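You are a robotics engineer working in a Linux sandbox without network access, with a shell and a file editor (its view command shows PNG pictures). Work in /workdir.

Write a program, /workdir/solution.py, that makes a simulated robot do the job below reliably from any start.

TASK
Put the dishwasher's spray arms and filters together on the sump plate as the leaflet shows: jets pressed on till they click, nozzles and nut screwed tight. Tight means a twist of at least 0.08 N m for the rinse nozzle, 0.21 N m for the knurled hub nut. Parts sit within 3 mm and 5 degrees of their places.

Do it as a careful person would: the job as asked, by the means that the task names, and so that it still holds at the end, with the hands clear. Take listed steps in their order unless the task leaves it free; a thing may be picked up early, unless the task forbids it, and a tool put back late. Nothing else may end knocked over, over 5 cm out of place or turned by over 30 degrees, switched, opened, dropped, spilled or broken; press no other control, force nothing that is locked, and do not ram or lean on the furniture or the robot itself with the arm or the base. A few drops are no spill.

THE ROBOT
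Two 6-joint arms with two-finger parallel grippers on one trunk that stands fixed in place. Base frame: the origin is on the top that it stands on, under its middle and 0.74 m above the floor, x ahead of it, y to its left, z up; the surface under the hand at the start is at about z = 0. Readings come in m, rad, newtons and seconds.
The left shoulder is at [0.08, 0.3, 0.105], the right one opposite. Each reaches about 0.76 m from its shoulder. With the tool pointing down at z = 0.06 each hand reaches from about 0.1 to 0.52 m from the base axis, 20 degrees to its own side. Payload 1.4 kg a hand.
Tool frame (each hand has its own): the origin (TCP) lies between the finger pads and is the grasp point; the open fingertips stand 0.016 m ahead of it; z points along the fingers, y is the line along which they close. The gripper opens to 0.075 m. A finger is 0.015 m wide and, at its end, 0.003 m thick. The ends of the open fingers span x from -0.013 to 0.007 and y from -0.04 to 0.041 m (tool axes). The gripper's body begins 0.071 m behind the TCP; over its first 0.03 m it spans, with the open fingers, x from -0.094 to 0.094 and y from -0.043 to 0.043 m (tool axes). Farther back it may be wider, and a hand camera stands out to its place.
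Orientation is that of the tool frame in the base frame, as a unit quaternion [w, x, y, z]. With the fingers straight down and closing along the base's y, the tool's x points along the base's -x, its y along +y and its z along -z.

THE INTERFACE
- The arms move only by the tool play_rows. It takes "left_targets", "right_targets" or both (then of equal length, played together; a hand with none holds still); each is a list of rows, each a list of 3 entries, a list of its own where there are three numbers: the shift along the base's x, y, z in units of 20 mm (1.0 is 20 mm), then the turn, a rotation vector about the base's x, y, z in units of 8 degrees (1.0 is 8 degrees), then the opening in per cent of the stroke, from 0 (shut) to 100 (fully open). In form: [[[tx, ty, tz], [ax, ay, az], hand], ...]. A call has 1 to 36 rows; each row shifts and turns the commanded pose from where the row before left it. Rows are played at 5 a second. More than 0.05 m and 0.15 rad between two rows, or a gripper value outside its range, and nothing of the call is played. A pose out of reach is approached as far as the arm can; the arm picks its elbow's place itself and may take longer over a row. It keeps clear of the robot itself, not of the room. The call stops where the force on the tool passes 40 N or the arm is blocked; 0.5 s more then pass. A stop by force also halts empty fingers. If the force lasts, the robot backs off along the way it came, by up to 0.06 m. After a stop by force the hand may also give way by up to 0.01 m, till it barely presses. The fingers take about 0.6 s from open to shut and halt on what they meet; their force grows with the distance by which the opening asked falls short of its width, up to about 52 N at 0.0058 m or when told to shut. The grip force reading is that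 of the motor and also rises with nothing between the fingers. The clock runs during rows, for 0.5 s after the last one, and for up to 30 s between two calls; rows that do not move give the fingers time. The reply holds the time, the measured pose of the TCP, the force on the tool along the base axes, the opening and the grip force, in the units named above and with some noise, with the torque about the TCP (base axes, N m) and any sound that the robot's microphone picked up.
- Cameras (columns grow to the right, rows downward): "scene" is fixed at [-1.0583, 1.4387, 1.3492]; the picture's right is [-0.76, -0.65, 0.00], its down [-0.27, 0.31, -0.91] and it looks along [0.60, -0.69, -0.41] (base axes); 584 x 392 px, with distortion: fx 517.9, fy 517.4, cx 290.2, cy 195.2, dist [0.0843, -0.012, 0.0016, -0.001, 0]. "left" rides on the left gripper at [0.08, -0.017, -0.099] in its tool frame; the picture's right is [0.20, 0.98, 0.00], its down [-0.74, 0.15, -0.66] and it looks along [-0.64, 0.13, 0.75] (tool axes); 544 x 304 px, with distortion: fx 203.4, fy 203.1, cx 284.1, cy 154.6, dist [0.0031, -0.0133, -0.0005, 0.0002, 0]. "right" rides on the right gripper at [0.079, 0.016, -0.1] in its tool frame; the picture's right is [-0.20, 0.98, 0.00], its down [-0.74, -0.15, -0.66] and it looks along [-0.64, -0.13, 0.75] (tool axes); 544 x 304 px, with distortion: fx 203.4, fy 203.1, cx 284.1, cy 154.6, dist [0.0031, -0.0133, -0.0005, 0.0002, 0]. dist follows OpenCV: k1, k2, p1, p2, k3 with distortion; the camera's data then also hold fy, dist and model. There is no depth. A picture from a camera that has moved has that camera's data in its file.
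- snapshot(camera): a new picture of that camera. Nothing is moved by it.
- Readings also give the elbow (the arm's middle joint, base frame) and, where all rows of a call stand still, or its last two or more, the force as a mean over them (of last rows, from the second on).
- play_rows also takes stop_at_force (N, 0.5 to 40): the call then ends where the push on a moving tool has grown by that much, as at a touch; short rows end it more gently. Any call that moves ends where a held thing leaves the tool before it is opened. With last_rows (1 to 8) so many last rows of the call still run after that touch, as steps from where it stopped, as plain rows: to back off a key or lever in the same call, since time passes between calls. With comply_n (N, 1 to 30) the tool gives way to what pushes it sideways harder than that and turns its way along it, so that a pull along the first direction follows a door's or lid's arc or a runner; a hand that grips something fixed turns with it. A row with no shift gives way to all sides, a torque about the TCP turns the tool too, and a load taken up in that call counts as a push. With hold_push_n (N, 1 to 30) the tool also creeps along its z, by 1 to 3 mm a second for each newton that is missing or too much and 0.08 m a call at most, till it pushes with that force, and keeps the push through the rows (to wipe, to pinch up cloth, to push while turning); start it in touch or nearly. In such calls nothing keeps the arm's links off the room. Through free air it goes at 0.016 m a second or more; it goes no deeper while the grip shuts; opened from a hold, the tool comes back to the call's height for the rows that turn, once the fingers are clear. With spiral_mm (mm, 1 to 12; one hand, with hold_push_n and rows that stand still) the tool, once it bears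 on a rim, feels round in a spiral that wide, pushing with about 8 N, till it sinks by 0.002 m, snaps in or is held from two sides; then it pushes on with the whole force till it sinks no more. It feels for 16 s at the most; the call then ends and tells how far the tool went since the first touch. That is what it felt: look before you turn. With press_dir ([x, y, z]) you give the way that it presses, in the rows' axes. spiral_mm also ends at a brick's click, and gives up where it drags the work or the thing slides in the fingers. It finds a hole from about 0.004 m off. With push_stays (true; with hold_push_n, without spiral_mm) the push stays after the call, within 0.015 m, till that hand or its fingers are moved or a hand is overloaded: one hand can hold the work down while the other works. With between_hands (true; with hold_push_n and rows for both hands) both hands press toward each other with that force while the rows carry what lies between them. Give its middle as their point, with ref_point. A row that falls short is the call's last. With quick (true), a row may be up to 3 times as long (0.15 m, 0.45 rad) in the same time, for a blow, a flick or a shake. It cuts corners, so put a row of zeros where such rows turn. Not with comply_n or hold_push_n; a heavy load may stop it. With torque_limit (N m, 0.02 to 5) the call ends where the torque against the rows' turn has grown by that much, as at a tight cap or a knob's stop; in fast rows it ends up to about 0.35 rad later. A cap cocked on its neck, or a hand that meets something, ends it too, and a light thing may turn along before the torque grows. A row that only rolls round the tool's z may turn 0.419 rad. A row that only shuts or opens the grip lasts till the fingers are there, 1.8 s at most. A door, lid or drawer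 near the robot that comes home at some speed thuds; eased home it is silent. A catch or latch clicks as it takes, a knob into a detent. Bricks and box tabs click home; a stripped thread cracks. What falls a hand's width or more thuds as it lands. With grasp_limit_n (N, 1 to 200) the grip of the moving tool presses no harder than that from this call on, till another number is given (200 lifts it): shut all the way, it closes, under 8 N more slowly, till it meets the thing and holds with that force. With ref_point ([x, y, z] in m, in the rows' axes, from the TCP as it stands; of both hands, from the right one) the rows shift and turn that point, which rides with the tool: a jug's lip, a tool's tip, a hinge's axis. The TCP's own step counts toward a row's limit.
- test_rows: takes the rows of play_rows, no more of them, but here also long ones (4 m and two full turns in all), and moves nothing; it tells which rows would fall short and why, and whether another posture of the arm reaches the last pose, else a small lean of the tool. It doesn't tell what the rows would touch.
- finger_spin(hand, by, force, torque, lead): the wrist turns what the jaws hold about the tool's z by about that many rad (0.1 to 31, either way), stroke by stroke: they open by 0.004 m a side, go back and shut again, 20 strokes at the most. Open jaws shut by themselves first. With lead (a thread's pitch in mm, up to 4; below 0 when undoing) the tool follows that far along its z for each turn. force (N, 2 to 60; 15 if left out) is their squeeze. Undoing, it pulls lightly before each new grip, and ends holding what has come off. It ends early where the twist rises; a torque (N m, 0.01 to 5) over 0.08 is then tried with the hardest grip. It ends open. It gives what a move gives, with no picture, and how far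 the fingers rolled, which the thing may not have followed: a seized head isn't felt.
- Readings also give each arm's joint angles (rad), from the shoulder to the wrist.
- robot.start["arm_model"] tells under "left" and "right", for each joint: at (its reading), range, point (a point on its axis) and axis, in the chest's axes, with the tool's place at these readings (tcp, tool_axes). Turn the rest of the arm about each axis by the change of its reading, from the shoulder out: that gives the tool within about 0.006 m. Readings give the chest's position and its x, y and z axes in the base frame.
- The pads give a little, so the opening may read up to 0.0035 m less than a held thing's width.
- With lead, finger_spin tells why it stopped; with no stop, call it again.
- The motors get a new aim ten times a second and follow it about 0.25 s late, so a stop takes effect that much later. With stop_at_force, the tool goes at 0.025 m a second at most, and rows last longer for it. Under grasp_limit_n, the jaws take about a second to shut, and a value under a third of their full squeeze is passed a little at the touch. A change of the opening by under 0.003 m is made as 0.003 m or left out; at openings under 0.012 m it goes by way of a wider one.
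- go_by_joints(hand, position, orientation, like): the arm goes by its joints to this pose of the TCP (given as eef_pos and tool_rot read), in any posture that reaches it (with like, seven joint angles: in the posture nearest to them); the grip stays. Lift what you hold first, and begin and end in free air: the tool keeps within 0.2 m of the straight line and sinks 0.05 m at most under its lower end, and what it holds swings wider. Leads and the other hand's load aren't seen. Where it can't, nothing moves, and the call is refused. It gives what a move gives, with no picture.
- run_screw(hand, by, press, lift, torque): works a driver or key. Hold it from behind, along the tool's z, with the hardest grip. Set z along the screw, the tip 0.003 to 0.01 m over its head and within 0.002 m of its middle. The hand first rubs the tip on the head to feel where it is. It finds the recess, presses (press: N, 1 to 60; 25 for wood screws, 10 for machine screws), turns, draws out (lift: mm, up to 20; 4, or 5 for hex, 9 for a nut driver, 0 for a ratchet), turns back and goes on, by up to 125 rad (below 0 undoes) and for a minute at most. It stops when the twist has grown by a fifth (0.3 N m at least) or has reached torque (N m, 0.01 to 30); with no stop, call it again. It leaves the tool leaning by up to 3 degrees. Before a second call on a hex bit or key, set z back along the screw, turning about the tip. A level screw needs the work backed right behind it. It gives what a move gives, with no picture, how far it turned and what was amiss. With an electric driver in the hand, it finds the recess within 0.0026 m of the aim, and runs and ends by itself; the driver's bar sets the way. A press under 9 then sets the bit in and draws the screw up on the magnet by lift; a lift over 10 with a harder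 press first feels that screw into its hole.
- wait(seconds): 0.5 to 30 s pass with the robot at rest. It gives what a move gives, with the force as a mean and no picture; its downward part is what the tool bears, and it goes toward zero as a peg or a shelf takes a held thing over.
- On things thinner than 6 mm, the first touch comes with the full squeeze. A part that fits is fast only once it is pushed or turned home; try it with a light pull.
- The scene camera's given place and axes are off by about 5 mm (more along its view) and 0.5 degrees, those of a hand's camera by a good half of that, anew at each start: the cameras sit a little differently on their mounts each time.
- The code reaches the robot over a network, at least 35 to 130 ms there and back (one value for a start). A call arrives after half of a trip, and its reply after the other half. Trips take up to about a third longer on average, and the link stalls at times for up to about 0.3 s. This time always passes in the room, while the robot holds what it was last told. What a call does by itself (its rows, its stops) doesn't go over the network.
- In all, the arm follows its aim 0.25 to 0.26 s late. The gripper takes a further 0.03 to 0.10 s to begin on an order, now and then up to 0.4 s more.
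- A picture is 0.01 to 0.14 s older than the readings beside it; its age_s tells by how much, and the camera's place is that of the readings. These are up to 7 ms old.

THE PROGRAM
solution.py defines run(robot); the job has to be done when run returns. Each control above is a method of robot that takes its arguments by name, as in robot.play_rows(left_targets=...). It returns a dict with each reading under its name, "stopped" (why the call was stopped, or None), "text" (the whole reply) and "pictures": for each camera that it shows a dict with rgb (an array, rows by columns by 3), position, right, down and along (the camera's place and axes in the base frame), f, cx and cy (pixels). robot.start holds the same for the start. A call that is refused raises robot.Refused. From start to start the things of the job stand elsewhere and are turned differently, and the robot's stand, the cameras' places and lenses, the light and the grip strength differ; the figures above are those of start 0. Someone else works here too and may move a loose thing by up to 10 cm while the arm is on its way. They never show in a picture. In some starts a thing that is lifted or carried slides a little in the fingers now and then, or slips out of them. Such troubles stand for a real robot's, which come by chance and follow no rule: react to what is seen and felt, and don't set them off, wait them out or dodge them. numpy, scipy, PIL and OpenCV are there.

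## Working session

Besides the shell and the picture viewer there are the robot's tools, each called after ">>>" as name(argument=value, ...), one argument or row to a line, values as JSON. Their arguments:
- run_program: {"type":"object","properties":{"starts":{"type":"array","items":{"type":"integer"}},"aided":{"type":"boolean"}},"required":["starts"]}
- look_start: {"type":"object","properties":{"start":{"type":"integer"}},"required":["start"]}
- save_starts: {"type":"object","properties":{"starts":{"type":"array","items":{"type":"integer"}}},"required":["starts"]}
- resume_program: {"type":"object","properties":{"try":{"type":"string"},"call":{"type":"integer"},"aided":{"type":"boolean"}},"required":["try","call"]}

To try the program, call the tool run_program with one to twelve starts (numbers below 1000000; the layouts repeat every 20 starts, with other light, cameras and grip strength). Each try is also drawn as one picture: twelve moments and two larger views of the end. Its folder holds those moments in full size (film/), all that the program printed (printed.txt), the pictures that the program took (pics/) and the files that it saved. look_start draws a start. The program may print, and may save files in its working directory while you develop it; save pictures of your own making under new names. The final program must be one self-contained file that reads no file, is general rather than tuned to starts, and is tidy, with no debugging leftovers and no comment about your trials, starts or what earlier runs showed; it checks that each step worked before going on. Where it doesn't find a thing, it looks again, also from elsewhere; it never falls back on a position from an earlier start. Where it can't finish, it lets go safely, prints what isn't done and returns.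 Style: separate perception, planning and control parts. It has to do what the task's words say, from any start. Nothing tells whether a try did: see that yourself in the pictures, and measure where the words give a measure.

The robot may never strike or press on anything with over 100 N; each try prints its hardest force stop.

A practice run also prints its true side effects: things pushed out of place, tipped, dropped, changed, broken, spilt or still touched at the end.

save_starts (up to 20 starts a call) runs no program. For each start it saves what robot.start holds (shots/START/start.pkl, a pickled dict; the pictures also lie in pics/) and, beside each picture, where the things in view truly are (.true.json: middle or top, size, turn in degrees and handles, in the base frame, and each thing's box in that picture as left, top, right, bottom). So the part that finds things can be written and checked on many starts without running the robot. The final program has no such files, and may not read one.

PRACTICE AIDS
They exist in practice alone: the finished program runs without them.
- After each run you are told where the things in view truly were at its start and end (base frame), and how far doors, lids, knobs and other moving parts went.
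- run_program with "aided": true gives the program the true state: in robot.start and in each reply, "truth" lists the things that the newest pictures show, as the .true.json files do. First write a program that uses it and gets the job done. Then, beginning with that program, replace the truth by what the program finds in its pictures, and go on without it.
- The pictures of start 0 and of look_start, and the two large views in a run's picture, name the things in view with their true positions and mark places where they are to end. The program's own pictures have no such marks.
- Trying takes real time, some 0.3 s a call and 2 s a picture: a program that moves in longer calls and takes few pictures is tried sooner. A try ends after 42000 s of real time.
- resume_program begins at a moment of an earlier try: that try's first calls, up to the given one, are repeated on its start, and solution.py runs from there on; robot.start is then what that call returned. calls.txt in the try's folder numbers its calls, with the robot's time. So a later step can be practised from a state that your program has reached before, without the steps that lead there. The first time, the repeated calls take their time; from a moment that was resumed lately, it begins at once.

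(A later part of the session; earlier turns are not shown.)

View /workdir/tmp/g.png

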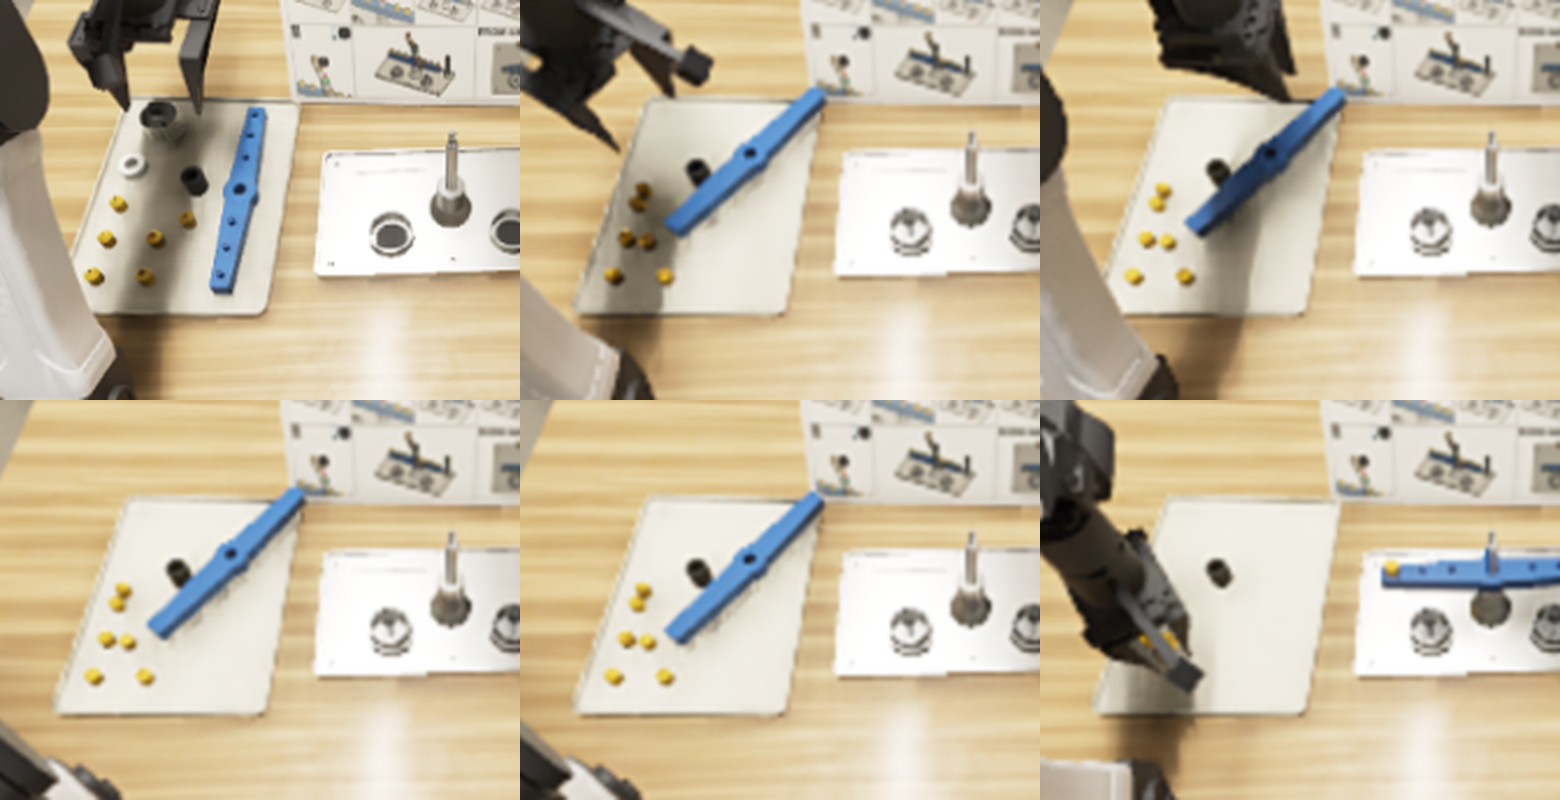

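```bash
cd /workdir && cat dev/wrap.py && cat dev/drops.py && cat tmp/f3.py
```

```text
"""dev harness: runs sol.run with tracing"""
import sys; sys.path.insert(0,'/workdir/dev')
import dbg
from dbg import *
import sol, traceback, os
def harness(robot,resume=None,body=None):
    rec=Rec(robot); out=open('trace.txt','w'); looks=[]; t0=time.process_time()
    call=lambda: rec.first+len(rec.log)-1
    def now():
        for n,k,r in rec.log[::-1]:
            if 't' in r: return r['t']
    def say(*a): print('[%d %.0fs]'%(call(),now()),*a,file=out,flush=True)
    dbg.say=say
    def truth(thing):
        for n,k,r in rec.log[:-8:-1]:
            T=[t for t in r.get('truth',[]) if t['name']==thing.shape.name]
            if T:
                t=min(T,key=lambda t:length(np.array(t['centre'][:2])*1e3-thing.place[:2]))
                return '(true %s z%s yaw %s tilt %s)'%(np.array(t['centre'][:2])*1e3,np.array(t['foot_top_z'])*1e3,t['yaw'],t['tilt'])
        return ''
    def patch(cls,name,after=None,before=None):
        f0=getattr(cls,name)
        def f(self,*a,**k):
            if before: before(self,*a,**k)
            try: r=f0(self,*a,**k)
            except Trouble as e:
                if not getattr(e,'said',0) and not isinstance(e,Snug): say('  TROUBLE in',name,':',e); e.said=1
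                raise
            if after: after(self,r,*a,**k)
            return r
        setattr(cls,name,f)
    def note(sc,r,pic,hand,*a,**k):
        if looks and looks[-1][0]==call(): looks.pop()
        looks.append((call(),hand.side,hand.camera.pose(),hand.tool.pose(),hand.gap,[(t.shape.name,t.pose(),t.fit,t.seen) for t in sc.things]))
    patch(Scene,'observe',note)
    st={}
    def rb(sc,pic,hand,thing,*a,**k): st['r']=(thing.pose(),thing.fit)
    def ra(sc,r,pic,hand,thing,*a,**k):
        note(sc,r,pic,hand)
        if thing.fit!=st['r'][1]: say('  reconsidered',thing.shape.name,'%.2f->%.2f'%(st['r'][1],thing.fit),untwist(inverse(st['r'][0])@thing.pose())*[1,1,1,57,57,57])
    patch(Scene,'reconsider',ra,rb)
    def heard(l,r,*a,**k):
        s=[x[:150] for x in sounds(l.reply) if x and 'torque grew' not in x and 'stops so far' not in x.lower()]
        if s: say('  robot:',s)
    patch(Link,'play',heard)
    F=lambda f:'fit %.2f/%.2f on %.2f/%.2f'%(f.part.fit,f.part.seen,f.seat.on.fit,f.seat.on.seen)
    rel=lambda f:untwist(inverse(f.seat.pose())@f.part.pose())*[1,1,1,57,57,57]
    patch(Station,'find_base',lambda s,r,arm,thing,*a,**k:say('base',arm.side,thing.shape.name,thing.place,'%.2f'%thing.fit))
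    patch(sol,'identify',lambda sc,r,views,things,fallen,least:say('identify',len(views),'views:',' '.join('%s(%d,%d)'%(t.shape.name.split()[-1][:3],*t.place[:2])+fallen*(' middle %s tilt %.0f rating %s %s'%(transform(t.pose(),t.shape.height/2*UP).round(),tilt_of(t.pose())/DEG,st.get('rating'),truth(t))) if t in sc.things else t.shape.name+' MISSING '+truth(t) for t in things)),
          lambda sc,views,things,fallen,least:fallen and dbg._P(open('views_%d.pkl'%call(),'wb')).dump((sc,views,things,[r.get('truth',[]) for n,k,r in rec.log[-8:]])))
    patch(sol,'studs_evidence',lambda s,r,*a:say('  studs %.2f'%r))
    patch(Fitting,'hand_over',lambda f,r:say(' handed over to',f.arm.side,'gap %.1f fit %.2f'%(f.arm.hand.gap,f.part.fit),f.part.place.round(),truth(f.part)))
    patch(Find,'enter',lambda f,r,*a:st.update(rating='%.2f%s'%(f.rating,'F'*f.fallen)))
    patch(Fitting,'set_down',lambda f,r:f.held and f.part is not f.seat.part and say(' set down at',f.part.place.round(),'tilt %.0f lean %.0f'%(tilt_of(f.part.pose())/DEG,tilt_of(f.arm.tool)/DEG),truth(f.part)))
    patch(Fitting,'__init__',lambda f,r,*a:say(' plan',f.plan.side,'cost %.1f lean %.0f take %.0f fit %.0f swing %.0f'%(f.plan.cost,f.plan.lean/DEG,wrap(f.plan.taking)/DEG,wrap(f.plan.fitting or 0)/DEG,f.plan.swing/DEG),'from',f.part.place.round()))
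    patch(Fitting,'_check_part',lambda f,r:st.setdefault('c',[]).append('%.2f/%.2f'%(f.part.fit,f.part.seen)))
    patch(Fitting,'_look_at_grip',lambda f,r:st.setdefault('c',[]).append('grip'))
    def sb(s,pic,arm,seat): st['sp']=(seat.part.fit,seat.part.seen,seat.misalignment)
    def sa(s,r,pic,arm,seat):
        note(s.scene,r,pic,arm.hand)
        if st['sp'][0]<.33 or st['sp'][1]<.1: say('  spray scan',r,'%.2f/%.2f %.1f -> %.2f/%.2f %.1f'%(*st['sp'][:2],st['sp'][2]/DEG,seat.part.fit,seat.part.seen,seat.misalignment/DEG),truth(seat.part))
    patch(Station,'shows_spray_arm',sa,sb)
    patch(Fitting,'take',lambda f,r:say(' took',st.pop('c',0),'gap %.1f'%f.arm.hand.gap,'fit %.2f'%f.part.fit,'in hand',transform(inverse(f.arm.tool),f.part.place)))
    patch(Fitting,'_hover',lambda f,r,rise,aim:say(' aim',np.array(aim)[:2],'at',rel(f)[:5],F(f),truth(f.part),truth(f.seat.on)))
    patch(Fitting,'_felt_rise',lambda f,r:say('  felt rise %.1f'%r,truth(f.part)))
    patch(Fitting,'_feel_round',None,lambda f,rise,aim:say('  feel round at %.1f'%rise))
    patch(Fitting,'_deepen',None,lambda f,d:say('  lowered False, deepen %.1f'%d) if sys._getframe(2).f_code.co_name=='_pass' else 0)
    patch(Fitting,'press',lambda f,r:say(' pressed',st.get('F'),truth(f.part)))
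    patch(Arm,'follow',lambda a,r,goals,force=0,*x,**k:st.update(F=max(force,st.get('F',0))))
    patch(Fitting,'_stroke',lambda f,r,*a:st.setdefault('s',[]).append('%d/%.2f/%s'%(f._angle/DEG,f.arm.twist,truth(f.seat.on).split('yaw ')[-1].split('.')[0] if f.seat.carrier else '')))
    patch(Fitting,'screw',lambda f,r:say(' tight %.2f'%r,'after %.0f'%(f.seat.turned/DEG),' '.join(st.pop('s',[])),truth(f.part)))
    patch(Fitting,'confirm',lambda f,r:say(' placed',rel(f),F(f),'support',untwist(f.seat.on.local)[3:]/DEG,truth(f.part),truth(f.seat.on) if f.seat.carrier else ''))
    for n in ('insert','let_go'): patch(Fitting,n)
    def step(job,seat,what):
        if seat.part and (what=='fill' or seat.fastened) or what=='fasten' and not seat.part: return
        st.clear(); n=save_state(job,rec) if not os.path.exists('state_%d.pkl'%call()) else call()
        say('STEP',job.seats.index(seat),seat.shape.name,what,'cpu %.0f'%(time.process_time()-t0))
    patch(Job,'fill',None,lambda j,s:step(j,s,'fill')); patch(Job,'fasten',None,lambda j,s:step(j,s,'fasten'))
    patch(Job,'nudge',lambda j,r,seat,plan:say(' nudged to %.1f'%(seat.misalignment/DEG),'fit %.2f'%seat.part.fit,truth(seat.part)),lambda j,seat,plan:say(' nudge',seat.shape.name,'%.1f'%(seat.misalignment/DEG),plan.side,'lean %.0f'%(plan.lean/DEG)))
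    patch(Job,'inspect',lambda j,r:say('inspected',[round(s.misalignment/DEG,1) for s in j.spray_seats],' '.join('%.2f'%s.part.fit for s in j.seats)))
    class Stop(Exception): pass
    seek0=Station.seek
    def seek(*a,**k):
        try: return seek0(*a,**k)
        except Trouble as e: raise Stop(str(e))
    Station.seek=seek
    patch(Job,'align'); patch(Station,'go')
    try:
        if resume:
            job=load_state(*resume[:2],rec,*resume[2:]); job.station.link.robot=rec; open('first.txt','w').write(str(resume[1]))
            job.station.spray_seats=job.spray_seats
            for seat in job.seats: seat.stops=getattr(seat,'stops',[])
            if body: return body(job)
            Station.survey=lambda *a:None; sol.Job=lambda robot:job
        sol.run(rec)
    except Stop as e: say('STOP',e); print('dev stop:',e)
    except Exception: say('CRASH',traceback.format_exc()); raise
    finally:
        say('END cpu %.0f'%(time.process_time()-t0)); rec.save(); pickle.dump(looks,open('looks.pkl','wb'))
"""dev: forced drops"""
from wrap import *
def drop(job,seat,share,seed,tilt=0):
    """takes a part, carries it some of the way and opens the hand"""
    rnd=np.random.default_rng(seed); ins=Fitting.insert
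    def insert(f):
        arm=f.arm; arm.lift(28); path=[arm.posture]+f.station.planner.path(arm.hand,arm.posture_for(f._holding(seat.entry+12),None))
        s=np.r_[0,np.cumsum(length(np.diff(path,axis=0)))]; at=share*s[-1]
        end=np.array([np.interp(at,s,c) for c in np.transpose(path)])
        arm.travel([p for p,x in zip(path[1:],s[1:]) if x<at]+[end])
        if tilt:
            for _ in range(30):
                goal=turned(shifted(arm.tool,15*UP),f.part.place,rotation([0,0,rnd.uniform(0,7)])@[tilt*DEG,0,0])
                if arm.hand.posture_for(goal)[1]>3*DEG and f.station.planner.clearance(arm.hand,goal[None],arm.hand.gap,loaded=True)[0]>8 and f.station.tries_to_go(arm,goal): break
        dbg.say('DROP',f.part.shape.name,'at',f.part.place.round())
        arm.open(f.grip.width+4); arm.open(f.grip.width+4); f.scene.lose(f.part); raise Dropped()
    Fitting.insert=insert
    try: job.persist(job.fill,seat)
    except Dropped: pass
    finally: Fitting.insert=ins
class Dropped(Exception): pass
def series(index,shares,tilts=None,seed=0):
    def body(job):
        seat=job.seats[index]
        for k,share in enumerate(shares): drop(job,seat,share,seed+k,tilts[k] if tilts else 0)
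        job.persist(job.fill,seat); job.persist(job.fasten,seat)
    return body
def again(index,then):
    """forgets where the part of this seat's kind lies, then goes on"""
    def body(job):
        S=job.seats[index].shape; seated=[s.part for s in job.seats]
        for p in job.parts:
            if p.shape is S and p not in seated and p in job.scene.things: job.scene.lose(p); break
        then(job)
    return body
from f1 import *
sc,views,things,T=load(glob.glob('/workdir/runs/%s/views_%s.pkl'%tuple(sys.argv[1:3]))[0]); S=things[0].shape
known=[(x.shape,x.pose()) for x in sc.things if x.shape is not TRAY]
fs=sorted(fallen_finds(views,S,1,known)+standing_finds(views,S,1,known),key=lambda f:-f.rating); f=fs[0]; ims=[]
print([(transform(x.pose,S.height/2*UP).round().tolist(),round(tilt_of(x.pose)/DEG),round(x.rating,2)) for x in fs[:6]])
for v in views:
    w=v.polish(S,f.pose); si=Sight(v.picture,v.camera,S,w,[v.fingers,*known]); P=v.picture; px=P.project(si.points); s=4
    pp=P.project(transform(inverse(v.camera)@w,S.patch))
    print('match %.2f'%si.match(P,si.points),{c:round(P.has_colour(pp,c).mean(),2) for c in (S.colour,'grey')},(w-f.pose)[:3,3])
    im=cv2.resize(P.rgb[:,:,::-1].astype('u1'),None,fx=s,fy=s,interpolation=cv2.INTER_CUBIC); sup=P.support(px,si.normals,0)
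    for p,a in zip(px,sup): cv2.circle(im,tuple(np.round(((p+.5)*s-.5)*16).astype(int)),14,(0,255,0) if a>.3 else (0,0,255),-1,cv2.LINE_AA,4)
    c=((pp.mean(0))*s).astype(int); im=np.pad(im,((160,160),(160,160),(0,0))); ims.append(im[max(c[1],0):c[1]+320,max(c[0],0):c[0]+320][::-1,::-1])
cv2.imwrite('g.png',np.hstack([cv2.resize(i,(320,320)) for i in ims if i.size]))
```

```bash
cd /workdir && cat src/80_station.py src/85_fitting.py
```

```text
# ======================================================================== the job: looking and getting about

SHIFTED = spread((6, 6, 0), (0, 0, 4))          # how far a thing may have been pushed on the table
TIPPED = spread((1, .5, 1), (.5, 4, 1))         # how far a spray arm may give way under a part
SLID = spread((3, .1, 3), (.3, 5, .3))          # how far a part may have slid between the pads


class Station:
    """The two arms, and what they know of the things on the table."""

    MIDDLE = np.array([310., 0, 0])     # of the table between the two arms

    def __init__(self, robot):
        self.scene = Scene(robot.start)
        self.link, self.planner = Link(robot, self.scene), Planner(self.scene)
        self.arms = {side: Arm(self.link, side) for side in self.scene.hands}
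        self.spray_seats = []
        for side, hand in self.scene.hands.items():
            self.scene.observe(Picture(robot.start['pictures'][side]), hand)

    def go(self, arm, goal):
        arm.travel(self.planner.path(arm.hand, arm.posture_for(goal, None)))
        if length(arm.tool[:3, 3] - goal[:3, 3]) > 20:
            raise Trouble('the %s arm did not get to its goal' % arm.side)

    def tries_to_go(self, arm, goal):
        """Goes to the goal if it can, and returns whether it got there."""
        try:
            self.go(arm, goal)
        except Trouble:
            return False
        return True

    def park(self, arm):
        """Takes a hand out to its own side, clear of the work."""
        outward = np.sign(arm.kinematics.base[1])
        goal = tool_pose(arm.kinematics.base + [120, 150 * outward, 95], 50 * DEG * outward, 20 * DEG)
        if length(arm.tool[:3, 3] - goal[:3, 3]) > 30:
            self.go(arm, goal)

    def other(self, side):
        return self.arms['left' if side == 'right' else 'right']

    def use(self, side):
        """One arm, once the other is out of its way."""
        self.park(self.other(side))
        return self.arms[side]

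    def look(self, arm, attempts=1):
        """Takes a picture and fits the scene to it."""
        picture = self.link.picture(arm.side)
        self.scene.observe(picture, arm.hand, attempts)
        return picture

    def shows(self, picture, arm, thing, deviation):
        """Whether the picture bears out that the thing is in its place, or within the deviation of it."""
        if thing.fit < .27:
            self.scene.reconsider(picture, arm.hand, thing, deviation)
        return thing.fit > .17

    def level(self, seat, turn=0., doubt=5.):
        """Takes the spray arm on this seat to lie level, and to have turned by about so much."""
        where = upright(*seat.local[:3, 3], yaw_of(seat.part.local) + turn)
        self.scene.put(seat.part, seat.on, where, spread(.3, (.3, .3, doubt)))

    def shows_spray_arm(self, picture, arm, seat):
        """Whether the picture shows the spray arm on this seat, however far it has turned."""
        if seat.part.fit < .33 or not seat.part.seen:
            view, turns = View(picture, arm.hand, seat.part.place, 0), np.arange(-90, 90, 1.5) * DEG
            before, fit, where = self.scene.remember(), seat.part.fit * bool(seat.part.seen), seat.part.pose()
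            matches, shares = np.transpose([view.rate(seat.shape, upright(*where[:3, 3], yaw_of(where) + turn))
                                            for turn in turns])
            self.level(seat, turns[np.argmax(matches * shares ** .3 * np.cos(turns / 2))], 2.)
            self.scene.observe(picture, arm.hand, 2)
            if seat.part.fit < max(fit, .22) or not seat.part.seen:
                self.scene.recall(before)
        return seat.part.fit > .22 and seat.part.seen > 0

    def take_in(self, picture, arm):
        """Fits all that is known to a picture from afar. The spray arms may have been turned."""
        seats = [seat for seat in self.spray_seats if seat.part]
        for seat in seats:
            self.level(seat, doubt=2.)
        self.scene.observe(picture, arm.hand, 2)
        for seat in seats:
            if seat.part.seen > .2:
                self.shows_spray_arm(picture, arm, seat)

    def tour(self, arm, point):
        """Pictures of a point, from one side after another."""
        if arm.opening:
            arm.open(arm.STROKE)
        for goal in self.planner.views(arm.hand, point):
            if self.tries_to_go(arm, goal):
                yield self.link.picture(arm.side)

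    def find_base(self, arm, thing, centre, radius, unmoved=False):
        """Finds the plate or a tray, and checks it from a second side."""
        tour = self.tour(arm, centre)
        if not any(anchor(View(picture, arm.hand, centre, radius), thing, unmoved) for picture in islice(tour, 6)):
            raise Trouble('the %s is not to be found' % thing.shape.name)
        for picture in islice(tour, 1):
            self.scene.observe(picture, arm.hand, 2)

    def _views(self, centre, radius, count):
        arm, views = self.use('left' if centre[1] > 0 else 'right'), []
        for picture in islice(self.tour(arm, centre), count):
            self.take_in(picture, arm)
            views.append(View(picture, arm.hand, centre, radius))
        return views

    def seek(self, things, spots, radius=130, may_have_fallen=True):
        """Looks for missing things around these spots, then all over the table, and then again less strictly."""
        elsewhere = [np.array([x, y, 0.]) for x in (220, 400) for y in range(-540, 541, 180)]
        elsewhere.sort(key=lambda point: length(np.array(spots) - point).min())
        searches = [(spots, radius, 4)] + [([point], 130, 3) for point in elsewhere]
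        for least_rating, (centres, radius, count) in product((.2 if may_have_fallen else .24, .14), searches):
            views = [view for centre in centres for view in self._views(centre * [1, 1, 0], radius, count)]
            identify(self.scene, views, things, may_have_fallen, least_rating)
            things = [thing for thing in things if thing not in self.scene.things]
            if not things:
                return
        raise Trouble('not to be found: ' + ', '.join(thing.shape.name for thing in things))

    def survey(self, plate, parts):
        """Finds the plate, the tray on either side of it, and the parts."""
        trays = []
        for side, outward in (('left', 1), ('right', -1)):
            arm = self.use(side)
            self.find_base(arm, plate, plate.place if trays else self.MIDDLE, 200, unmoved=bool(trays))
            trays.insert(0, Thing(self.scene, TRAY))
            self.find_base(arm, trays[0], plate.place + [0, 310 * outward, 0], 150)
        across = trays[1].place - trays[0].place
        self.scene.fixtures.append((LEAFLET, upright(*trays[0].place + across / 2, np.arctan2(-across[0], across[1]))))
        self.seek(parts, [tray.place for tray in trays], 200, may_have_fallen=False)
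        self.planner.unseen.clear()


# ======================================================================== the job: fitting one part

class Moved(Trouble):
    """The plate is not where it was."""


class Fitting:
    """One hand takes one part, brings it to its seat and fastens it there."""

    AIMS = ((0, 0), (0, 0), (0, 0), (-1.5, 0), (1.5, 0), (0, 1.2), (0, -1.2), (-3, 0), (3, 0))     # ahead and aside
    SEEMS_NEARER = 1.4  # a small part's outline shows slightly too large

    def __init__(self, station, plan, seat):
        self.station, self.scene, self.arm = station, station.scene, station.use(plan.side)
        self.plan, self.part, self.seat, self.grip = plan, plan.part, seat, plan.grip
        self.clicks, self.ways_back = station.link.clicks, []

    @property
    def rise(self):
        """How far above its seat the part is."""
        return transform(inverse(self.seat.pose()), self.part.place)[2]

    @property
    def held(self):
        return self.part.parent is self.arm.hand.tool

    def _grasping(self, heading, rise=0.):
        return shifted(self.grip.tools(self.part.pose(), heading, self.plan.lean), rise * UP)

    def _holding(self, rise, aim=(0, 0, 0)):
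        """The tool's pose at which the part that it holds stands over its seat."""
        where = self.seat.pose() @ upright(*np.add(aim, rise * UP))
        turn = self.plan.fitting + self.plan.swing - heading_of(where @ inverse(self.part.local))
        turn -= wrap(turn, np.pi) * (self.part.shape in SPRAY_ARMS)
        return where @ upright(yaw=turn) @ inverse(self.part.local)

    def _look_at_seat(self):
        station, seat, picture = self.station, self.seat, self.station.look(self.arm)
        if not (station.shows_spray_arm(picture, self.arm, seat.carrier) if seat.carrier else
                station.shows(picture, self.arm, seat.on, SHIFTED)):
            raise Moved('the %s is not where it was' % seat.on.shape.name)
        return picture

    def _note_touch(self):
        """What the seat is on may have moved; a spray arm as far as the fingers have carried a part on it."""
        if self.seat.carrier:
            x, y, _ = transform(inverse(self.seat.on.pose()), transform(self.arm.tool, PAD))
            self.station.level(self.seat.carrier, np.arctan(y / x) * (self.part is self.seat.part))
        else:
            self.scene.loosen(self.seat.on, SHIFTED / 12)

    def _check_part(self):
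        """Makes sure that the part, and what stands around it, is where it was."""
        picture = self._look_at_seat() if self.part is self.seat.part else self.station.look(self.arm)
        near = [thing for thing in self.scene.things if thing.parent is None and thing.shape not in FLOORS
                and thing.seen > .75 and length(thing.place - self.part.place) < 110 and thing.fit < .1]
        for thing in dict.fromkeys([self.part] + near):
            if not self.station.shows(picture, self.arm, thing, SHIFTED):
                self.scene.lose(thing)
                raise Trouble('the %s is not where it was' % thing.shape.name)

    def _shut(self):
        self.arm.shut()
        if not self.grip.gaps[0] < self.arm.hand.gap < self.grip.gaps[1]:
            raise Trouble('the fingers did not get hold of the %s' % self.part.shape.name)

    def _look_at_grip(self):
        """Finds where the part is in the shut fingers. That it is midway between them tells how far away it is."""
        part, tool = self.part, self.arm.hand.tool
        self.scene.loosen(part, self.grip.upset)
        on_axis = transform(inverse(part.pose()), transform(tool.pose(), PAD)) * UP
        aside = transform(inverse(tool.pose()) @ part.pose(), on_axis)[1]
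        self.scene.constrain(tool, part, spread((99, .1, 99), 99), np.array([0, aside, 0, 0, 0, 0]))
        self.station.look(self.arm)

    def _deepen(self, distance):
        """Takes the held part to be so much farther from the camera than it seems."""
        part, camera = self.part, self.arm.hand.camera
        ray = transform(inverse(part.pose()), camera.place)
        part.local = part.local @ pose(place=-distance * ray / length(ray))
        self.scene.constrain(part, camera, spread(.4, 99))

    def take(self):
        """Closes in on the part by sight, grips it, and measures how it sits in the fingers."""
        arm, part = self.arm, self.part
        turn = self.plan.taking - yaw_of(part.pose())

        def grasp(rise=0.):
            return self._grasping(yaw_of(part.pose()) + turn if self.grip.period else self.plan.taking, rise)

        arm.open(self.grip.opening)
        self.station.go(arm, grasp(25 if part is self.seat.part else 30))
        self._check_part()
        if self.station.planner.clearance(arm.hand, grasp(1.5)[None], self.grip.opening, [part])[0] < -.5:
            raise Trouble('there is no room to take the %s' % part.shape.name)
        above = self.grip.depth(part.shape) + 5
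        arm.glide(grasp(above))
        self._check_part()
        arm.settle(grasp(above), 1.2, 3)
        if arm.glide(grasp())[2] > 7:
            raise Trouble('the fingers met something beside the %s' % part.shape.name)
        for again in (True, True, False):
            arm.settle(grasp(), .8, 4)
            self._shut()
            self._look_at_grip()
            if not again or length(transform(arm.tool, PAD) - transform(grasp(), PAD)) < 3:
                break
            arm.open(self.grip.opening)
        self.scene.reparent(part, arm.hand.tool)
        self._deepen(self.SEEMS_NEARER * (part.shape not in (CUP, PIPE)))
        self.ways_back = [arm.tool]

    def _allow_for_sliding(self, picture):
        self.scene.reconsider(picture, self.arm.hand, self.part, SLID, inverse(self.part.local) @ pose(place=PAD))

    def _check_approach(self):
        """Makes sure of the seat, and of how the part sits in the fingers."""
        if self.arm.hand.gap < self.grip.width - 4:
            raise Trouble('the %s slipped out of the fingers' % self.part.shape.name)
        self._allow_for_sliding(self._look_at_seat())

    def _felt_rise(self):
        """The rise of the part once it has been lowered. A spray arm may have given way under it."""
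        before = self.scene.remember()
        if self.seat.carrier:
            self.scene.loosen(self.seat.on, TIPPED)
            self.station.look(self.arm, 2)
        rise = self.rise
        self.scene.recall(before)
        return rise

    def _feel_round(self, rise, aim):
        angles = np.linspace(0, 4 * np.pi, 21)[1:]
        circle = np.minimum(angles / 3, 2.2)[:, None] * np.c_[np.cos(angles), np.sin(angles), 0 * angles]
        self.arm.follow([self._holding(rise, aim + step) for step in [*circle, circle[-1] / 2, np.zeros(3)]])

    def _hover(self, rise, aim):
        self.arm.glide(self._holding(rise, aim), 4.)
        for _ in range(1 + (self.part.shape is NOZZLE)):
            self.station.look(self.arm)
            self.arm.settle(self._holding(rise, aim), tries=5)

    def _start_thread(self):
        """Gives the part a short turn, so that its thread takes hold."""
        turns = np.linspace(0, -Thread.START, 7)[1:]
        self.arm.follow([turned(self._holding(self.seat.low), self.part.place, turn * UP) for turn in turns])
        self.seat.turned = Thread.START

    def _holds_against_pull(self):
        self.arm.relax()
        start = self.arm.tool
        self.arm.glide(shifted(start, 7 * UP), 3., free=False)
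        holds = (self.arm.tool - start)[2, 3] < 3.5
        if holds:
            self.arm.glide(start, 3., free=False)
        return holds

    def _pass(self, ledge):
        """Takes the part down past a ledge. Where it catches, that tells how far from the camera it truly is.

        The nut goes too short a way onto the spindle for that to show, so it is tried with a turn and a pull.
        """
        arm, seat = self.arm, self.seat
        below = max(ledge - 9, seat.low)
        for aim in self.AIMS:
            aim = rotation((self.plan.fitting + self.plan.swing - yaw_of(seat.pose())) * UP) @ [*aim, 0]
            self._hover(ledge + 3.5, aim)
            arm.glide(self._holding(below, aim), 3., free=False)
            caught_at = self._felt_rise()
            if caught_at > (ledge + below) / 2 or seat.shape is NUT:
                self._feel_round(below, aim)
            if seat.shape is NUT:
                self._start_thread()
                if self._holds_against_pull():
                    return
            elif caught_at < (ledge + below) / 2 or self._felt_rise() < (ledge + below) / 2:
                return
            arm.glide(self._holding(ledge + 6, aim), 3., free=False)
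            self._note_touch()
            self._check_approach()
            self._deepen(np.clip(caught_at - ledge, -3, 3))
        raise Trouble('the %s does not go onto its seat' % seat.shape.name)

    def insert(self):
        """Carries the part to its seat and lowers it on."""
        arm, seat = self.arm, self.seat
        arm.lift(28)
        self.station.go(arm, self._holding(seat.entry + 12))
        self._check_approach()
        for ledge in seat.ledges:
            self._pass(ledge)
        if seat.shape is NOZZLE:
            self._start_thread()
        elif seat.ledges[-1] - 9 > seat.low:
            arm.glide(self._holding(seat.low), 3., free=False)
            if self.rise > max(seat.low, 0) + 6:
                raise Trouble('the %s jams on its way down' % seat.shape.name)
        seat.part, seat.fastened = self.part, not seat.rest

    def press(self):
        """Presses a jet on until it clicks. The hand follows the wash arm, which tips under the push."""
        arm, level, support = self.arm, self._holding(self.seat.rest), self.seat.on.pose()
        outward = np.sign(self.seat.local[0, 3])
        tipped = turned(level, transform(support, [12 * outward, 0, 8.5]), 5.5 * DEG * outward * support[:3, 1])
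        arm.glide(tipped, 3., free=False)
        drift = np.zeros(3)
        for force in range(6, 37, 3):
            drift = drift * [1, 1, 0] + (transform(arm.tool, PAD) - transform(tipped, PAD)) * [-.5, -.5, 1]
            arm.follow([shifted(tipped, drift)], force)
            if self.station.link.clicks > self.clicks:
                break
        arm.follow([shifted(tipped, drift)], force / 2)
        arm.open(self.grip.width + 4)   # held any longer, the jet could be prised off again
        arm.glide(level, 4., free=False)
        if self.station.link.clicks <= self.clicks:
            raise Trouble('the wash jet did not click on')
        self.seat.fastened = True

    def _arc(self, start, end, step):
        """The tool's poses as it turns about the part, between two angles from the middle of its swing."""
        return [self._grasping(self.plan.fitting + angle)
                for angle in np.linspace(start, end, int(abs(end - start) / step) + 2)[1:]]

    @property
    def _angle(self):
        return wrap(heading_of(self.arm.tool) - self.plan.fitting)

    def _stroke(self, thread, friction):
        """Turns the part through one swing of the hand, and returns the twist if it has come tight."""
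        arm, end = self.arm, -self.plan.swing
        pace = 7.5 if self.seat.turned + 2.4 * self.plan.swing < thread.turn else 3.5
        for _ in range(8):
            try:
                arm.follow(self._arc(self._angle, end, pace * DEG), thread.push, torque_limit=thread.snug)
                return None
            except Snug:
                for count, goal in enumerate(self._arc(self._angle, end - 2 * DEG, thread.step)):
                    arm.follow([goal], thread.push)
                    twist = arm.twist - friction
                    if twist > thread.tight:
                        arm.relax()
                        return twist
                    if count > 4 and twist < thread.snug / 2:
                        break
                else:
                    return None
        return None

    def _carry_back(self, tolerance):
        """Turns a spray arm, by the part that the fingers hold on it, to where it should point."""
        angle = np.clip(self.seat.carrier.misalignment, -25 * DEG, 25 * DEG) if self.seat.carrier else 0
        if abs(angle) > tolerance:
            turns = np.linspace(0, angle, int(abs(angle) / (3 * DEG)) + 2)[1:]
            self.arm.follow([turned(self.arm.tool, self.seat.on.place, turn * UP) for turn in turns])
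            self._note_touch()

    def _regrip(self):
        """Grips the part by two flats as far back in the swing as possible, but not where it has just stopped."""
        arm, swing, stop = self.arm, self.plan.swing, self._angle
        angles = stop + np.arange(-2, 3) * 60 * DEG
        angles = angles[(angles < swing + 6 * DEG) & (angles > min(25 * DEG - swing, stop - DEG))]
        angle = swing if stop < 6 * DEG - swing else max(angles, key=lambda angle: (angle != stop, angle), default=stop)
        arm.open(self.grip.width + 9)
        arm.follow(self._arc(stop, angle, 8 * DEG), free=True)
        self._look_at_seat()
        arm.settle(self._grasping(self.plan.fitting + angle), 1.2, 2)
        self._shut()

    def screw(self):
        """Screws the part on stroke by stroke until it is tight, and returns the twist that it took.

        A finger that catches on something feels the same, so it has to stop at the same turn in a second grip.
        """
        arm, seat, thread = self.arm, self.seat, THREADS[self.part.shape]
        idle_twists = [.05]
        self._settle_on_seat()
        while seat.turned < 1.5 * thread.turn:
            self._carry_back(4 * DEG)
            start = self._angle
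            try:
                twist = self._stroke(thread, np.median(idle_twists))
            finally:
                seat.turned += start - self._angle
            self._note_touch()
            self._settle_on_seat()
            if twist:
                seat.stops = [stop for stop in seat.stops if abs(seat.turned - stop) < 30 * DEG] + [seat.turned]
                seat.fastened = len(seat.stops) > (1 if seat.turned > .85 * thread.turn else 2)
                self._carry_back(DEG)
                if seat.fastened:
                    return twist
                if len(seat.stops) > 1:
                    raise Trouble('the %s jams before it is home' % seat.shape.name)
            else:
                idle_twists.append(arm.twist)
            self._regrip()
        raise Trouble('the %s does not come tight' % seat.shape.name)

    def _settle_on_seat(self):
        """From now on the part, which the fingers are around, is taken to ride on its seat."""
        share = self.seat.turned / THREADS[self.part.shape].turn if self.part.shape in THREADS else 0
        rise = self.seat.rest * max(1 - share, 0) * (not self.seat.fastened)
        yaw = heading_of(self.arm.tool) if self.part.shape is NOZZLE else yaw_of(self.part.pose())
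        yaw = wrap(yaw - yaw_of(self.seat.pose()), self.part.shape.period or 2 * np.pi)
        self.scene.put(self.part, self.seat.on, self.seat.local @ upright(z=rise, yaw=yaw),
                       spread((.3, .3, .5), (.7, .7, 4 * bool(self.grip.period))))

    def let_go(self):
        """Opens the fingers and lifts them clear. A part that is not on its seat has to be found anew."""
        self.arm.relax()
        self.arm.open(max(self.grip.width + 9, self.arm.opening))
        if self.part is self.seat.part:
            if self.held:
                self._settle_on_seat()
            self._note_touch()
            self.arm.lift(max(self.seat.entry + 8 - max(self.seat.low, 0), 25))
        else:
            if self.part in self.scene.things:
                self.scene.lose(self.part)
            self.arm.lift(28)

    def confirm(self):
        """Makes sure that the part sits in its place."""
        picture = self.station.look(self.arm, 2)
        if self.seat.carrier:
            self.station.shows_spray_arm(picture, self.arm, self.seat.carrier)
        elif self.part.shape is not NUT:
            self.scene.reconsider(picture, self.arm.hand, self.part, spread((2, 2, 5), (4, 4, 4)))
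            miss = inverse(self.seat.pose()) @ self.part.pose()
            if length(miss[:3, 3]) > 3.5 or tilt_of(miss) > 7 * DEG:
                self.seat.clear()
                self.scene.reparent(self.part, None)
                raise Trouble('the %s does not sit right' % self.part.shape.name)

    def hand_over(self):
        """Passes a spray arm that is held upside down to the other hand, which takes it from its upper side."""
        station, part, giver, taker = self.station, self.part, self.arm, self.station.other(self.arm.side)
        giver.lift(28)
        for giving, hold in islice(station.planner.handovers(giver.hand, taker.hand, part), 6):
            if not giver.empty and station.tries_to_go(giver, giving):
                break
        else:
            return

        def grasp(back=0.):
            return part.pose() @ hold @ pose(place=-back * UP)

        taker.open(taker.STROKE)
        station.go(taker, grasp(60))
        self.scene.loosen(part, spread(3, 2))
        for back in (35, 15, 0):
            station.look(taker, 3)
            taker.glide(grasp(back))
        taker.settle(grasp(), 1.5, 3)
        taker.shut()
        if abs(taker.hand.gap - GRIPS[part.shape].width) < 4:
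            self.arm, self.grip, self.ways_back = taker, GRIPS[part.shape], []
            self.scene.reparent(part, taker.hand.tool)
        idle = station.other(self.arm.side)
        idle.open(idle.STROKE)
        idle.glide(idle.tool @ pose(place=-45 * UP), free=False)
        station.park(idle)

    def set_down(self):
        """Stands a part that is still held, and not on its seat, on a free spot or else where it came from."""
        arm, part = self.arm, self.part
        if not self.held or part is self.seat.part:
            return
        on_seat = length(part.place[:2] - self.seat.pose()[:2, 3]) < 15
        arm.shut()
        arm.lift(max(self.seat.entry + 12 - self.rise, 0) if on_seat else 28)
        self._allow_for_sliding(self.station.look(arm))
        for goal in [*self.station.planner.set_downs(arm.hand, part, self.grip.width + 9)[:4], *self.ways_back]:
            if not arm.empty and self.station.tries_to_go(arm, shifted(goal, 28 * UP)):
                self.station.look(arm)
                arm.glide(shifted(goal, -2 * UP), 4., free=False)
                return

    def leave(self):
        """Lets go of the part, but only where it can stay."""
        try:
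            self.set_down()
        finally:
            self.let_go()
```

```bash
cd /workdir && cat dev/dbg.py && sed -n 1,140p src/40_scene.py && sed -n 160,182p runs/040_start151/calls.txt | tr '\n' ';'
```

```text
import sys; sys.path.insert(0,'/workdir/dev'); sys.path.insert(0,'/workdir/tmp')
import pickle, time
from sol import *
np.set_printoptions(suppress=True,linewidth=200,precision=2)
SH={s.name:s for s in (PLATE,CUP,PIPE,BUSH,WASH_ARM,SLEEVE,RINSE_ARM,COLLAR,NUT,JET,NOZZLE)}
def overlay(scene,pic,hand,things=None,s=3,crop=None):
    im=cv2.resize(pic.rgb[:,:,::-1].astype('u1'),None,fx=s,fy=s,interpolation=cv2.INTER_CUBIC)
    for t,si in scene._sights(pic,hand,scene.things if things is None else things,np.zeros(scene.size)).items():
        for p in pic.project(si.points): cv2.circle(im,tuple(np.round(((p+.5)*s-.5)*16).astype(int)),12,(0,0,255),-1,cv2.LINE_AA,4)
    if crop: im=im[crop[1]*s:crop[3]*s,crop[0]*s:crop[2]*s]
    return im
def truth_pose(t):
    c=np.array(t['centre'])*1e3; s=SH[t['name']]
    return upright(c[0],c[1],t['foot_top_z'][0]*1e3,np.radians(t['yaw']+(90 if s is PLATE else 0)))
def feed(scene,r):
    for h,H in scene.hands.items(): H.follow(H.kinematics.read(r,h),1e3*r[h+'_finger_gap'])
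class Rec:
    def __init__(s,robot):
        s.robot=robot; s.start=robot.start; s.log=[('start',{},s.strip(robot.start))]; s.Refused=robot.Refused
    def strip(s,r):
        r=dict(r); r['pictures']={k:{a:b for a,b in v.items() if a!='rgb'} for k,v in r.get('pictures',{}).items()}; return r
    def __getattr__(s,n):
        def f(**k):
            r=getattr(s.robot,n)(**k); s.log.append((n,k,s.strip(r))); return r
        return f
    def save(s): pickle.dump(s.log,open('log.pkl','wb'))
def load_log(run,start=None):
    import glob
    d=glob.glob(f'/workdir/runs/{int(run):03d}_start'+('*' if start is None else str(start)))[0]; log=pickle.load(open(d+'/log.pkl','rb'))
    files=sorted(f for f in glob.glob(d+'/pics/*.png') if '/000_' not in f); k=0
    snaps=[x for x in log[1:] if x[2]['pictures']]; files=[f for f in files if 'scene' not in f]
    for h,p in log[0][2]['pictures'].items(): p['file']=f'{d}/pics/000_{h}.png'
    for x,f in zip(snaps[::-1],files[::-1]):
        for h,p in x[2]['pictures'].items(): p['file']=f; assert h in f,(h,f)
    return log
def with_rgb(r):
    r=dict(r); r['pictures']={h:{**p,'rgb':cv2.imread(p['file'])[:,:,::-1]} for h,p in r['pictures'].items()}; return r
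def all_truth(n):
    import json,glob
    return json.load(open(f'/workdir/shots/{n}/pics/000_scene.true.json'))['things']
def union_truth(n):
    import json
    out=[]
    for c in ('scene','left','right'):
        for t in json.load(open(f'/workdir/shots/{n%20}/pics/000_{c}.true.json'))['things']:
            if t['name'] in SH and not any(u['name']==t['name'] and np.allclose(u['centre'],t['centre'],atol=.004) for u in out): out.append(t)
    return out
def truth_scene(sc,n):
    for t in union_truth(n):
        s=SH[t['name']]; sc.things.append(Thing(sc,s,None,truth_pose(t),spread((1,1,.2),(.1,.1,1 if s.period else .01))))
    for t in sc.things:
        if t.shape is PLATE: return t
def seats_of(plate,wash,rinse):
    S=[Seat(CUP,plate,upright(*a,PLATE_FLOOR),13) for a in SEATS]+[Seat(PIPE,plate,upright(*SOCKET,PLATE_FLOOR),20)]
    def ring(s,z,yaw=0): return Seat(s,plate,upright(0,0,z,yaw),SPINDLE_TOP-z)
    S+=[ring(BUSH,52),ring(WASH_ARM,64,90*DEG)]
    S+=[Seat(JET,wash,upright(k*x,0,17),8) for k in (1,-1) for x in JET_STUDS]
    S+=[ring(SLEEVE,81),ring(RINSE_ARM,105,35*DEG)]
    S+=[Seat(NOZZLE,rinse,upright(k*x,0,14),8) for k in (1,-1) for x in NOZZLE_STUDS]
    return S+[ring(COLLAR,121),ring(NUT,129)]
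def tell(job,thing,ref=None):
    """estimate vs truth of the nearest thing of that name in the last reply"""
    T=[t for t in job.link.robot.log[-1][2].get('truth',[]) if t['name']==thing.shape.name]
    if not T: return 'no truth'
    t=min(T,key=lambda t:length(np.array(t['centre'][:2])*1e3-thing.place[:2]))
    return 'true %s z%s yaw %s tilt %s'%(np.array(t['centre'][:2])*1e3,np.array(t['foot_top_z'])*1e3,t['yaw'],t['tilt'])
def sounds(r):
    known=('t:','left_','right_','chest','head','left joints','right joints')
    return [l for l in r['text'].split('\n') if not l.startswith(known)]
import sol as _sol
_G={id(v):k for k,v in vars(_sol).items() if isinstance(v,(Shape,))}
class _P(pickle.Pickler):
    def persistent_id(s,o):
        if isinstance(o,Rec): return 'rec'
        if isinstance(o,Shape): return _G.get(id(o))
def save_state(state,rec,name=None):
    n=rec.first+len(rec.log)-1
    _P(open('state_%d.pkl'%n,'wb')).dump(state); return n
def load_state(run,n,rec,start='*'):
    import glob
    class U(pickle.Unpickler):
        def persistent_load(s,k): return rec if k=='rec' else getattr(_sol,k)
    if rec: rec.first=n
    return U(open(glob.glob('/workdir/runs/%03d_start%s/state_%d.pkl'%(run,start,n))[0],'rb')).load()
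Rec.first=0
def trace_looks():
    look0=Job.look
    def look(job,arm,*a,**k):
        p=look0(job,arm,*a,**k); rec=job.link.robot; sc=job.scene
        cv2.imwrite('o%03d.jpg'%(rec.first+len(rec.log)-1),overlay(sc,p,arm.hand,sc.things+[arm.hand.fingers],2)[::-1,::-1]); return p
    Job.look=look
def replay(run,start=None):
    """yields (index,name,args,reply,picture or None)"""
    import glob,os
    d=glob.glob('/workdir/runs/%03d_start%s'%(run,'*' if start is None else start))[0]; log=pickle.load(open(d+'/log.pkl','rb'))
    files=sorted((f for f in glob.glob(d+'/pics/*.png') if '/000_' not in f and 'scene' not in f),key=lambda f:int(os.path.basename(f).split('_')[0]))
    n=sum(x[0]=='snapshot' for x in log); files=iter(files[len(files)-n:])
    for i,(name,k,r) in enumerate(log):
        yield i,name,k,r,(Picture({**r['pictures'][k['camera']],'rgb':cv2.imread(next(files))[:,:,::-1]}) if name=='snapshot' else None)
def tray_truth(n):
    T=union_truth(n); out={}
    for side,nom,ref in (('left',(350,290),(450,345)),('right',(350,-330),(445,-335))):
        c=[t for t in T if t['name']=='filter cup' and (t['centre'][1]>0)==(side=='left')][0]
        out[side]=np.array(c['centre'][:2])*1e3+(rotation([0,0,np.radians(c['yaw']+90)])[:2,:2]@(np.array(nom)-ref))
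    return out
def first_scene(run,s):
    import glob
    d=glob.glob('/workdir/runs/%03d_start%d'%(run,s))[0]; st=pickle.load(open(d+'/log.pkl','rb'))[0][2]
    st['pictures']={h:{**p,'rgb':cv2.imread(f'{d}/pics/000_{h}.png')[:,:,::-1]} for h,p in st['pictures'].items()}
    sc=Scene(st); feed(sc,st)
    for h,H in sc.hands.items(): sc.observe(Picture(st['pictures'][h]),H,[H.fingers])
    return sc


# ======================================================================== perception: the scene

def spread(shift, turn):
    """Six standard deviations: of a shift (one number or three), and of a turn in degrees (likewise)."""
    return np.r_[np.broadcast_to(shift, 3), np.broadcast_to(turn, 3) * DEG]


class Frame:
    """A pose within a parent frame, whose six errors are part of the scene's Kalman filter."""

    def __init__(self, scene, parent, local, deviation):
        self.parent, self.local, self.index = parent, local, scene.enrol(self, deviation)

    def own_pose(self, error):
        return self.local @ twist(error)

    def own_twists(self):
        return adjoint(self.pose())

    def absorb(self, error):
        self.local = self.own_pose(error)

    def pose(self, errors=None):
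        """The pose in the base frame, or what it would be with these corrections."""
        own = self.own_pose(np.zeros(6) if errors is None else errors[self.index])
        return own if self.parent is None else self.parent.pose(errors) @ own

    def twists(self, size):
        """How each error of the scene moves this frame, as twists in the base frame."""
        result = np.zeros((6, size)) if self.parent is None else self.parent.twists(size)
        result[:, self.index] += self.own_twists()
        return result

    def rides_on(self, frame):
        return self is frame or (self.parent is not None and self.parent.rides_on(frame))

    @property
    def place(self):
        return self.pose()[:3, 3]


class Joints(Frame):
    """The tool as the joint readings place it; its errors are the readings' offsets."""

    def __init__(self, scene, parent, kinematics):
        super().__init__(scene, parent, None, np.array([.5, .7, .7, 2.2, 2.2, 2.2]) * DEG)
        self.kinematics, self.posture, self.offsets = kinematics, kinematics.home, np.zeros(6)

    def own_pose(self, error):
        return self.kinematics.tool(self.posture + self.offsets + error)

    def own_twists(self):
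        return adjoint(self.parent.pose()) @ self.kinematics.jacobian(self.posture + self.offsets, np.zeros(3))

    def absorb(self, error):
        self.offsets = self.offsets + error


class Thing(Frame):
    """A frame with a shape: the plate, a tray, a part or a hand's fingers."""

    def __init__(self, scene, shape, parent=None):
        super().__init__(scene, parent, np.eye(4), spread(.01, .01))
        self.shape = shape
        self.fit, self.seen = 1., 0.    # how well it matched the last picture, and what share of it was in view


class Hand:
    """Where an arm's tool and camera truly are, given its readings."""

    WANDER = spread(.8, .25)    # the error that changes from posture to posture

    def __init__(self, scene, start, side):
        self.scene, self.side, self.kinematics = scene, side, Kinematics(start, side)
        self.base = Frame(scene, None, np.eye(4), spread(15, (.5, .9, .3)))
        self.joints = Joints(scene, self.base, self.kinematics)
        self.flange = Frame(scene, self.joints, np.eye(4), spread((1, 1, 2), .1))
        self.tool = Frame(scene, self.flange, np.eye(4), self.WANDER)
        mount = inverse(self.kinematics.home_tool) @ Picture(start['pictures'][side]).read_pose
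        self.camera = Frame(scene, self.tool, pose(place=-2 * UP) @ mount, spread(2.5, .25))
        self.gap = 1000 * start[side + '_finger_gap']
        self.fingers = Thing(scene, hand_shapes(side, self.gap)[0], self.tool)
        scene.constrain(self.tool, None, spread(3, 90))

    def follow(self, posture, gap):
        """Takes in a new reading."""
        travel = length(posture - self.joints.posture)
        if travel > 3e-4:
            kept = np.exp(-(travel + .015) / .6)
            self.tool.local = twist(kept * untwist(self.tool.local))
            self.scene.loosen(self.tool, np.sqrt(1 - kept ** 2) * self.WANDER, kept)
        self.joints.posture = posture
        if abs(gap - self.gap) > .3:
            self.gap, self.fingers.shape = gap, hand_shapes(self.side, gap)[0]

    def tool_at(self, posture):
        """The tool's true pose at these readings."""
        return (self.base.local @ self.kinematics.tool(posture + self.joints.offsets)
                @ self.flange.local @ self.tool.local)

    def posture_for(self, goal, near=None):
        """The readings at which the tool truly is at the goal, and their margin to the joints' limits."""
        goal = inverse(self.base.local) @ goal @ inverse(self.flange.local @ self.tool.local)
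        posture, found = self.kinematics.solve(goal, None if near is None else near + self.joints.offsets)
        posture = posture - self.joints.offsets
        return posture, np.where(found, self.kinematics.margin(posture), -1.)


class Sight:
    """The edges of one thing that a camera should see."""

    def __init__(self, picture, camera, shape, where, screens):
        edges = shape.edges(transform(inverse(where), camera[:3, 3]))
        relative = inverse(camera) @ where
        points = transform(relative, edges[:, :3])
        pixels = picture.project(points)
        stretch = picture.project(points + .1 * edges[:, 3:] @ relative[:3, :3].T) - pixels
        visible = ~shape.hides(*self.rays(camera, where, transform(where, edges[:, :3])))
        whole = max(visible.sum(), 1)
        visible &= picture.contains(pixels) & (length(points[:, :2]) < 1.6 * points[:, 2]) & (length(stretch) > .01)
        for other, there in screens:
            if visible.any():
                eye, rays = self.rays(camera, there, transform(where, edges[visible, :3]))
                if length(np.cross(rays / length(rays)[:, None], eye)).min() < np.hypot(other.reach, other.height):
                    visible[visible] = ~other.hides(eye, rays, skin=-1. if other.name == 'hand' else 0.)
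        self.share = visible.sum() / whole
        self.own_points, self.points = edges[visible, :3], points[visible]
        self.normals = stretch[visible, ::-1] * [1, -1] / length(stretch[visible])[:, None]
        self.weights = np.minimum(length(stretch[visible]) * 10 / 3, 1)

    @staticmethod
    def rays(camera, where, points):
        eye = transform(inverse(where), camera[:3, 3])
        return eye, transform(inverse(where), points) - eye

    def gradients(self, picture, points):
        """How far a twist of the thing, in the camera's frame, moves each edge along its normal."""
        motions = (picture.project(points + .01 * np.eye(3)[:, None]) - picture.project(points)) / .01
160 285.0 s snapshot;161 286.7 s play_rows;162 288.8 s play_rows;163 290.0 s play_rows;164 291.4 s play_rows;165 291.4 s snapshot;166 293.2 s play_rows;167 294.6 s play_rows;168 295.9 s play_rows;169 297.1 s play_rows;170 298.9 s play_rows;171 299.0 s snapshot;172 301.9 s play_rows;173 301.9 s snapshot;174 306.0 s play_rows;175 306.1 s snapshot;176 308.9 s play_rows;177 308.9 s snapshot;178 329.4 s play_rows;179 333.6 s play_rows;180 333.6 s snapshot;181 335.5 s play_rows;182 335.6 s snapshot;
```

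>>> save_starts(
  starts=[151],
)

```text
shots/151: start.pkl, pics/000_scene.true.json, pics/000_right.true.json, pics/000_left.true.json
```

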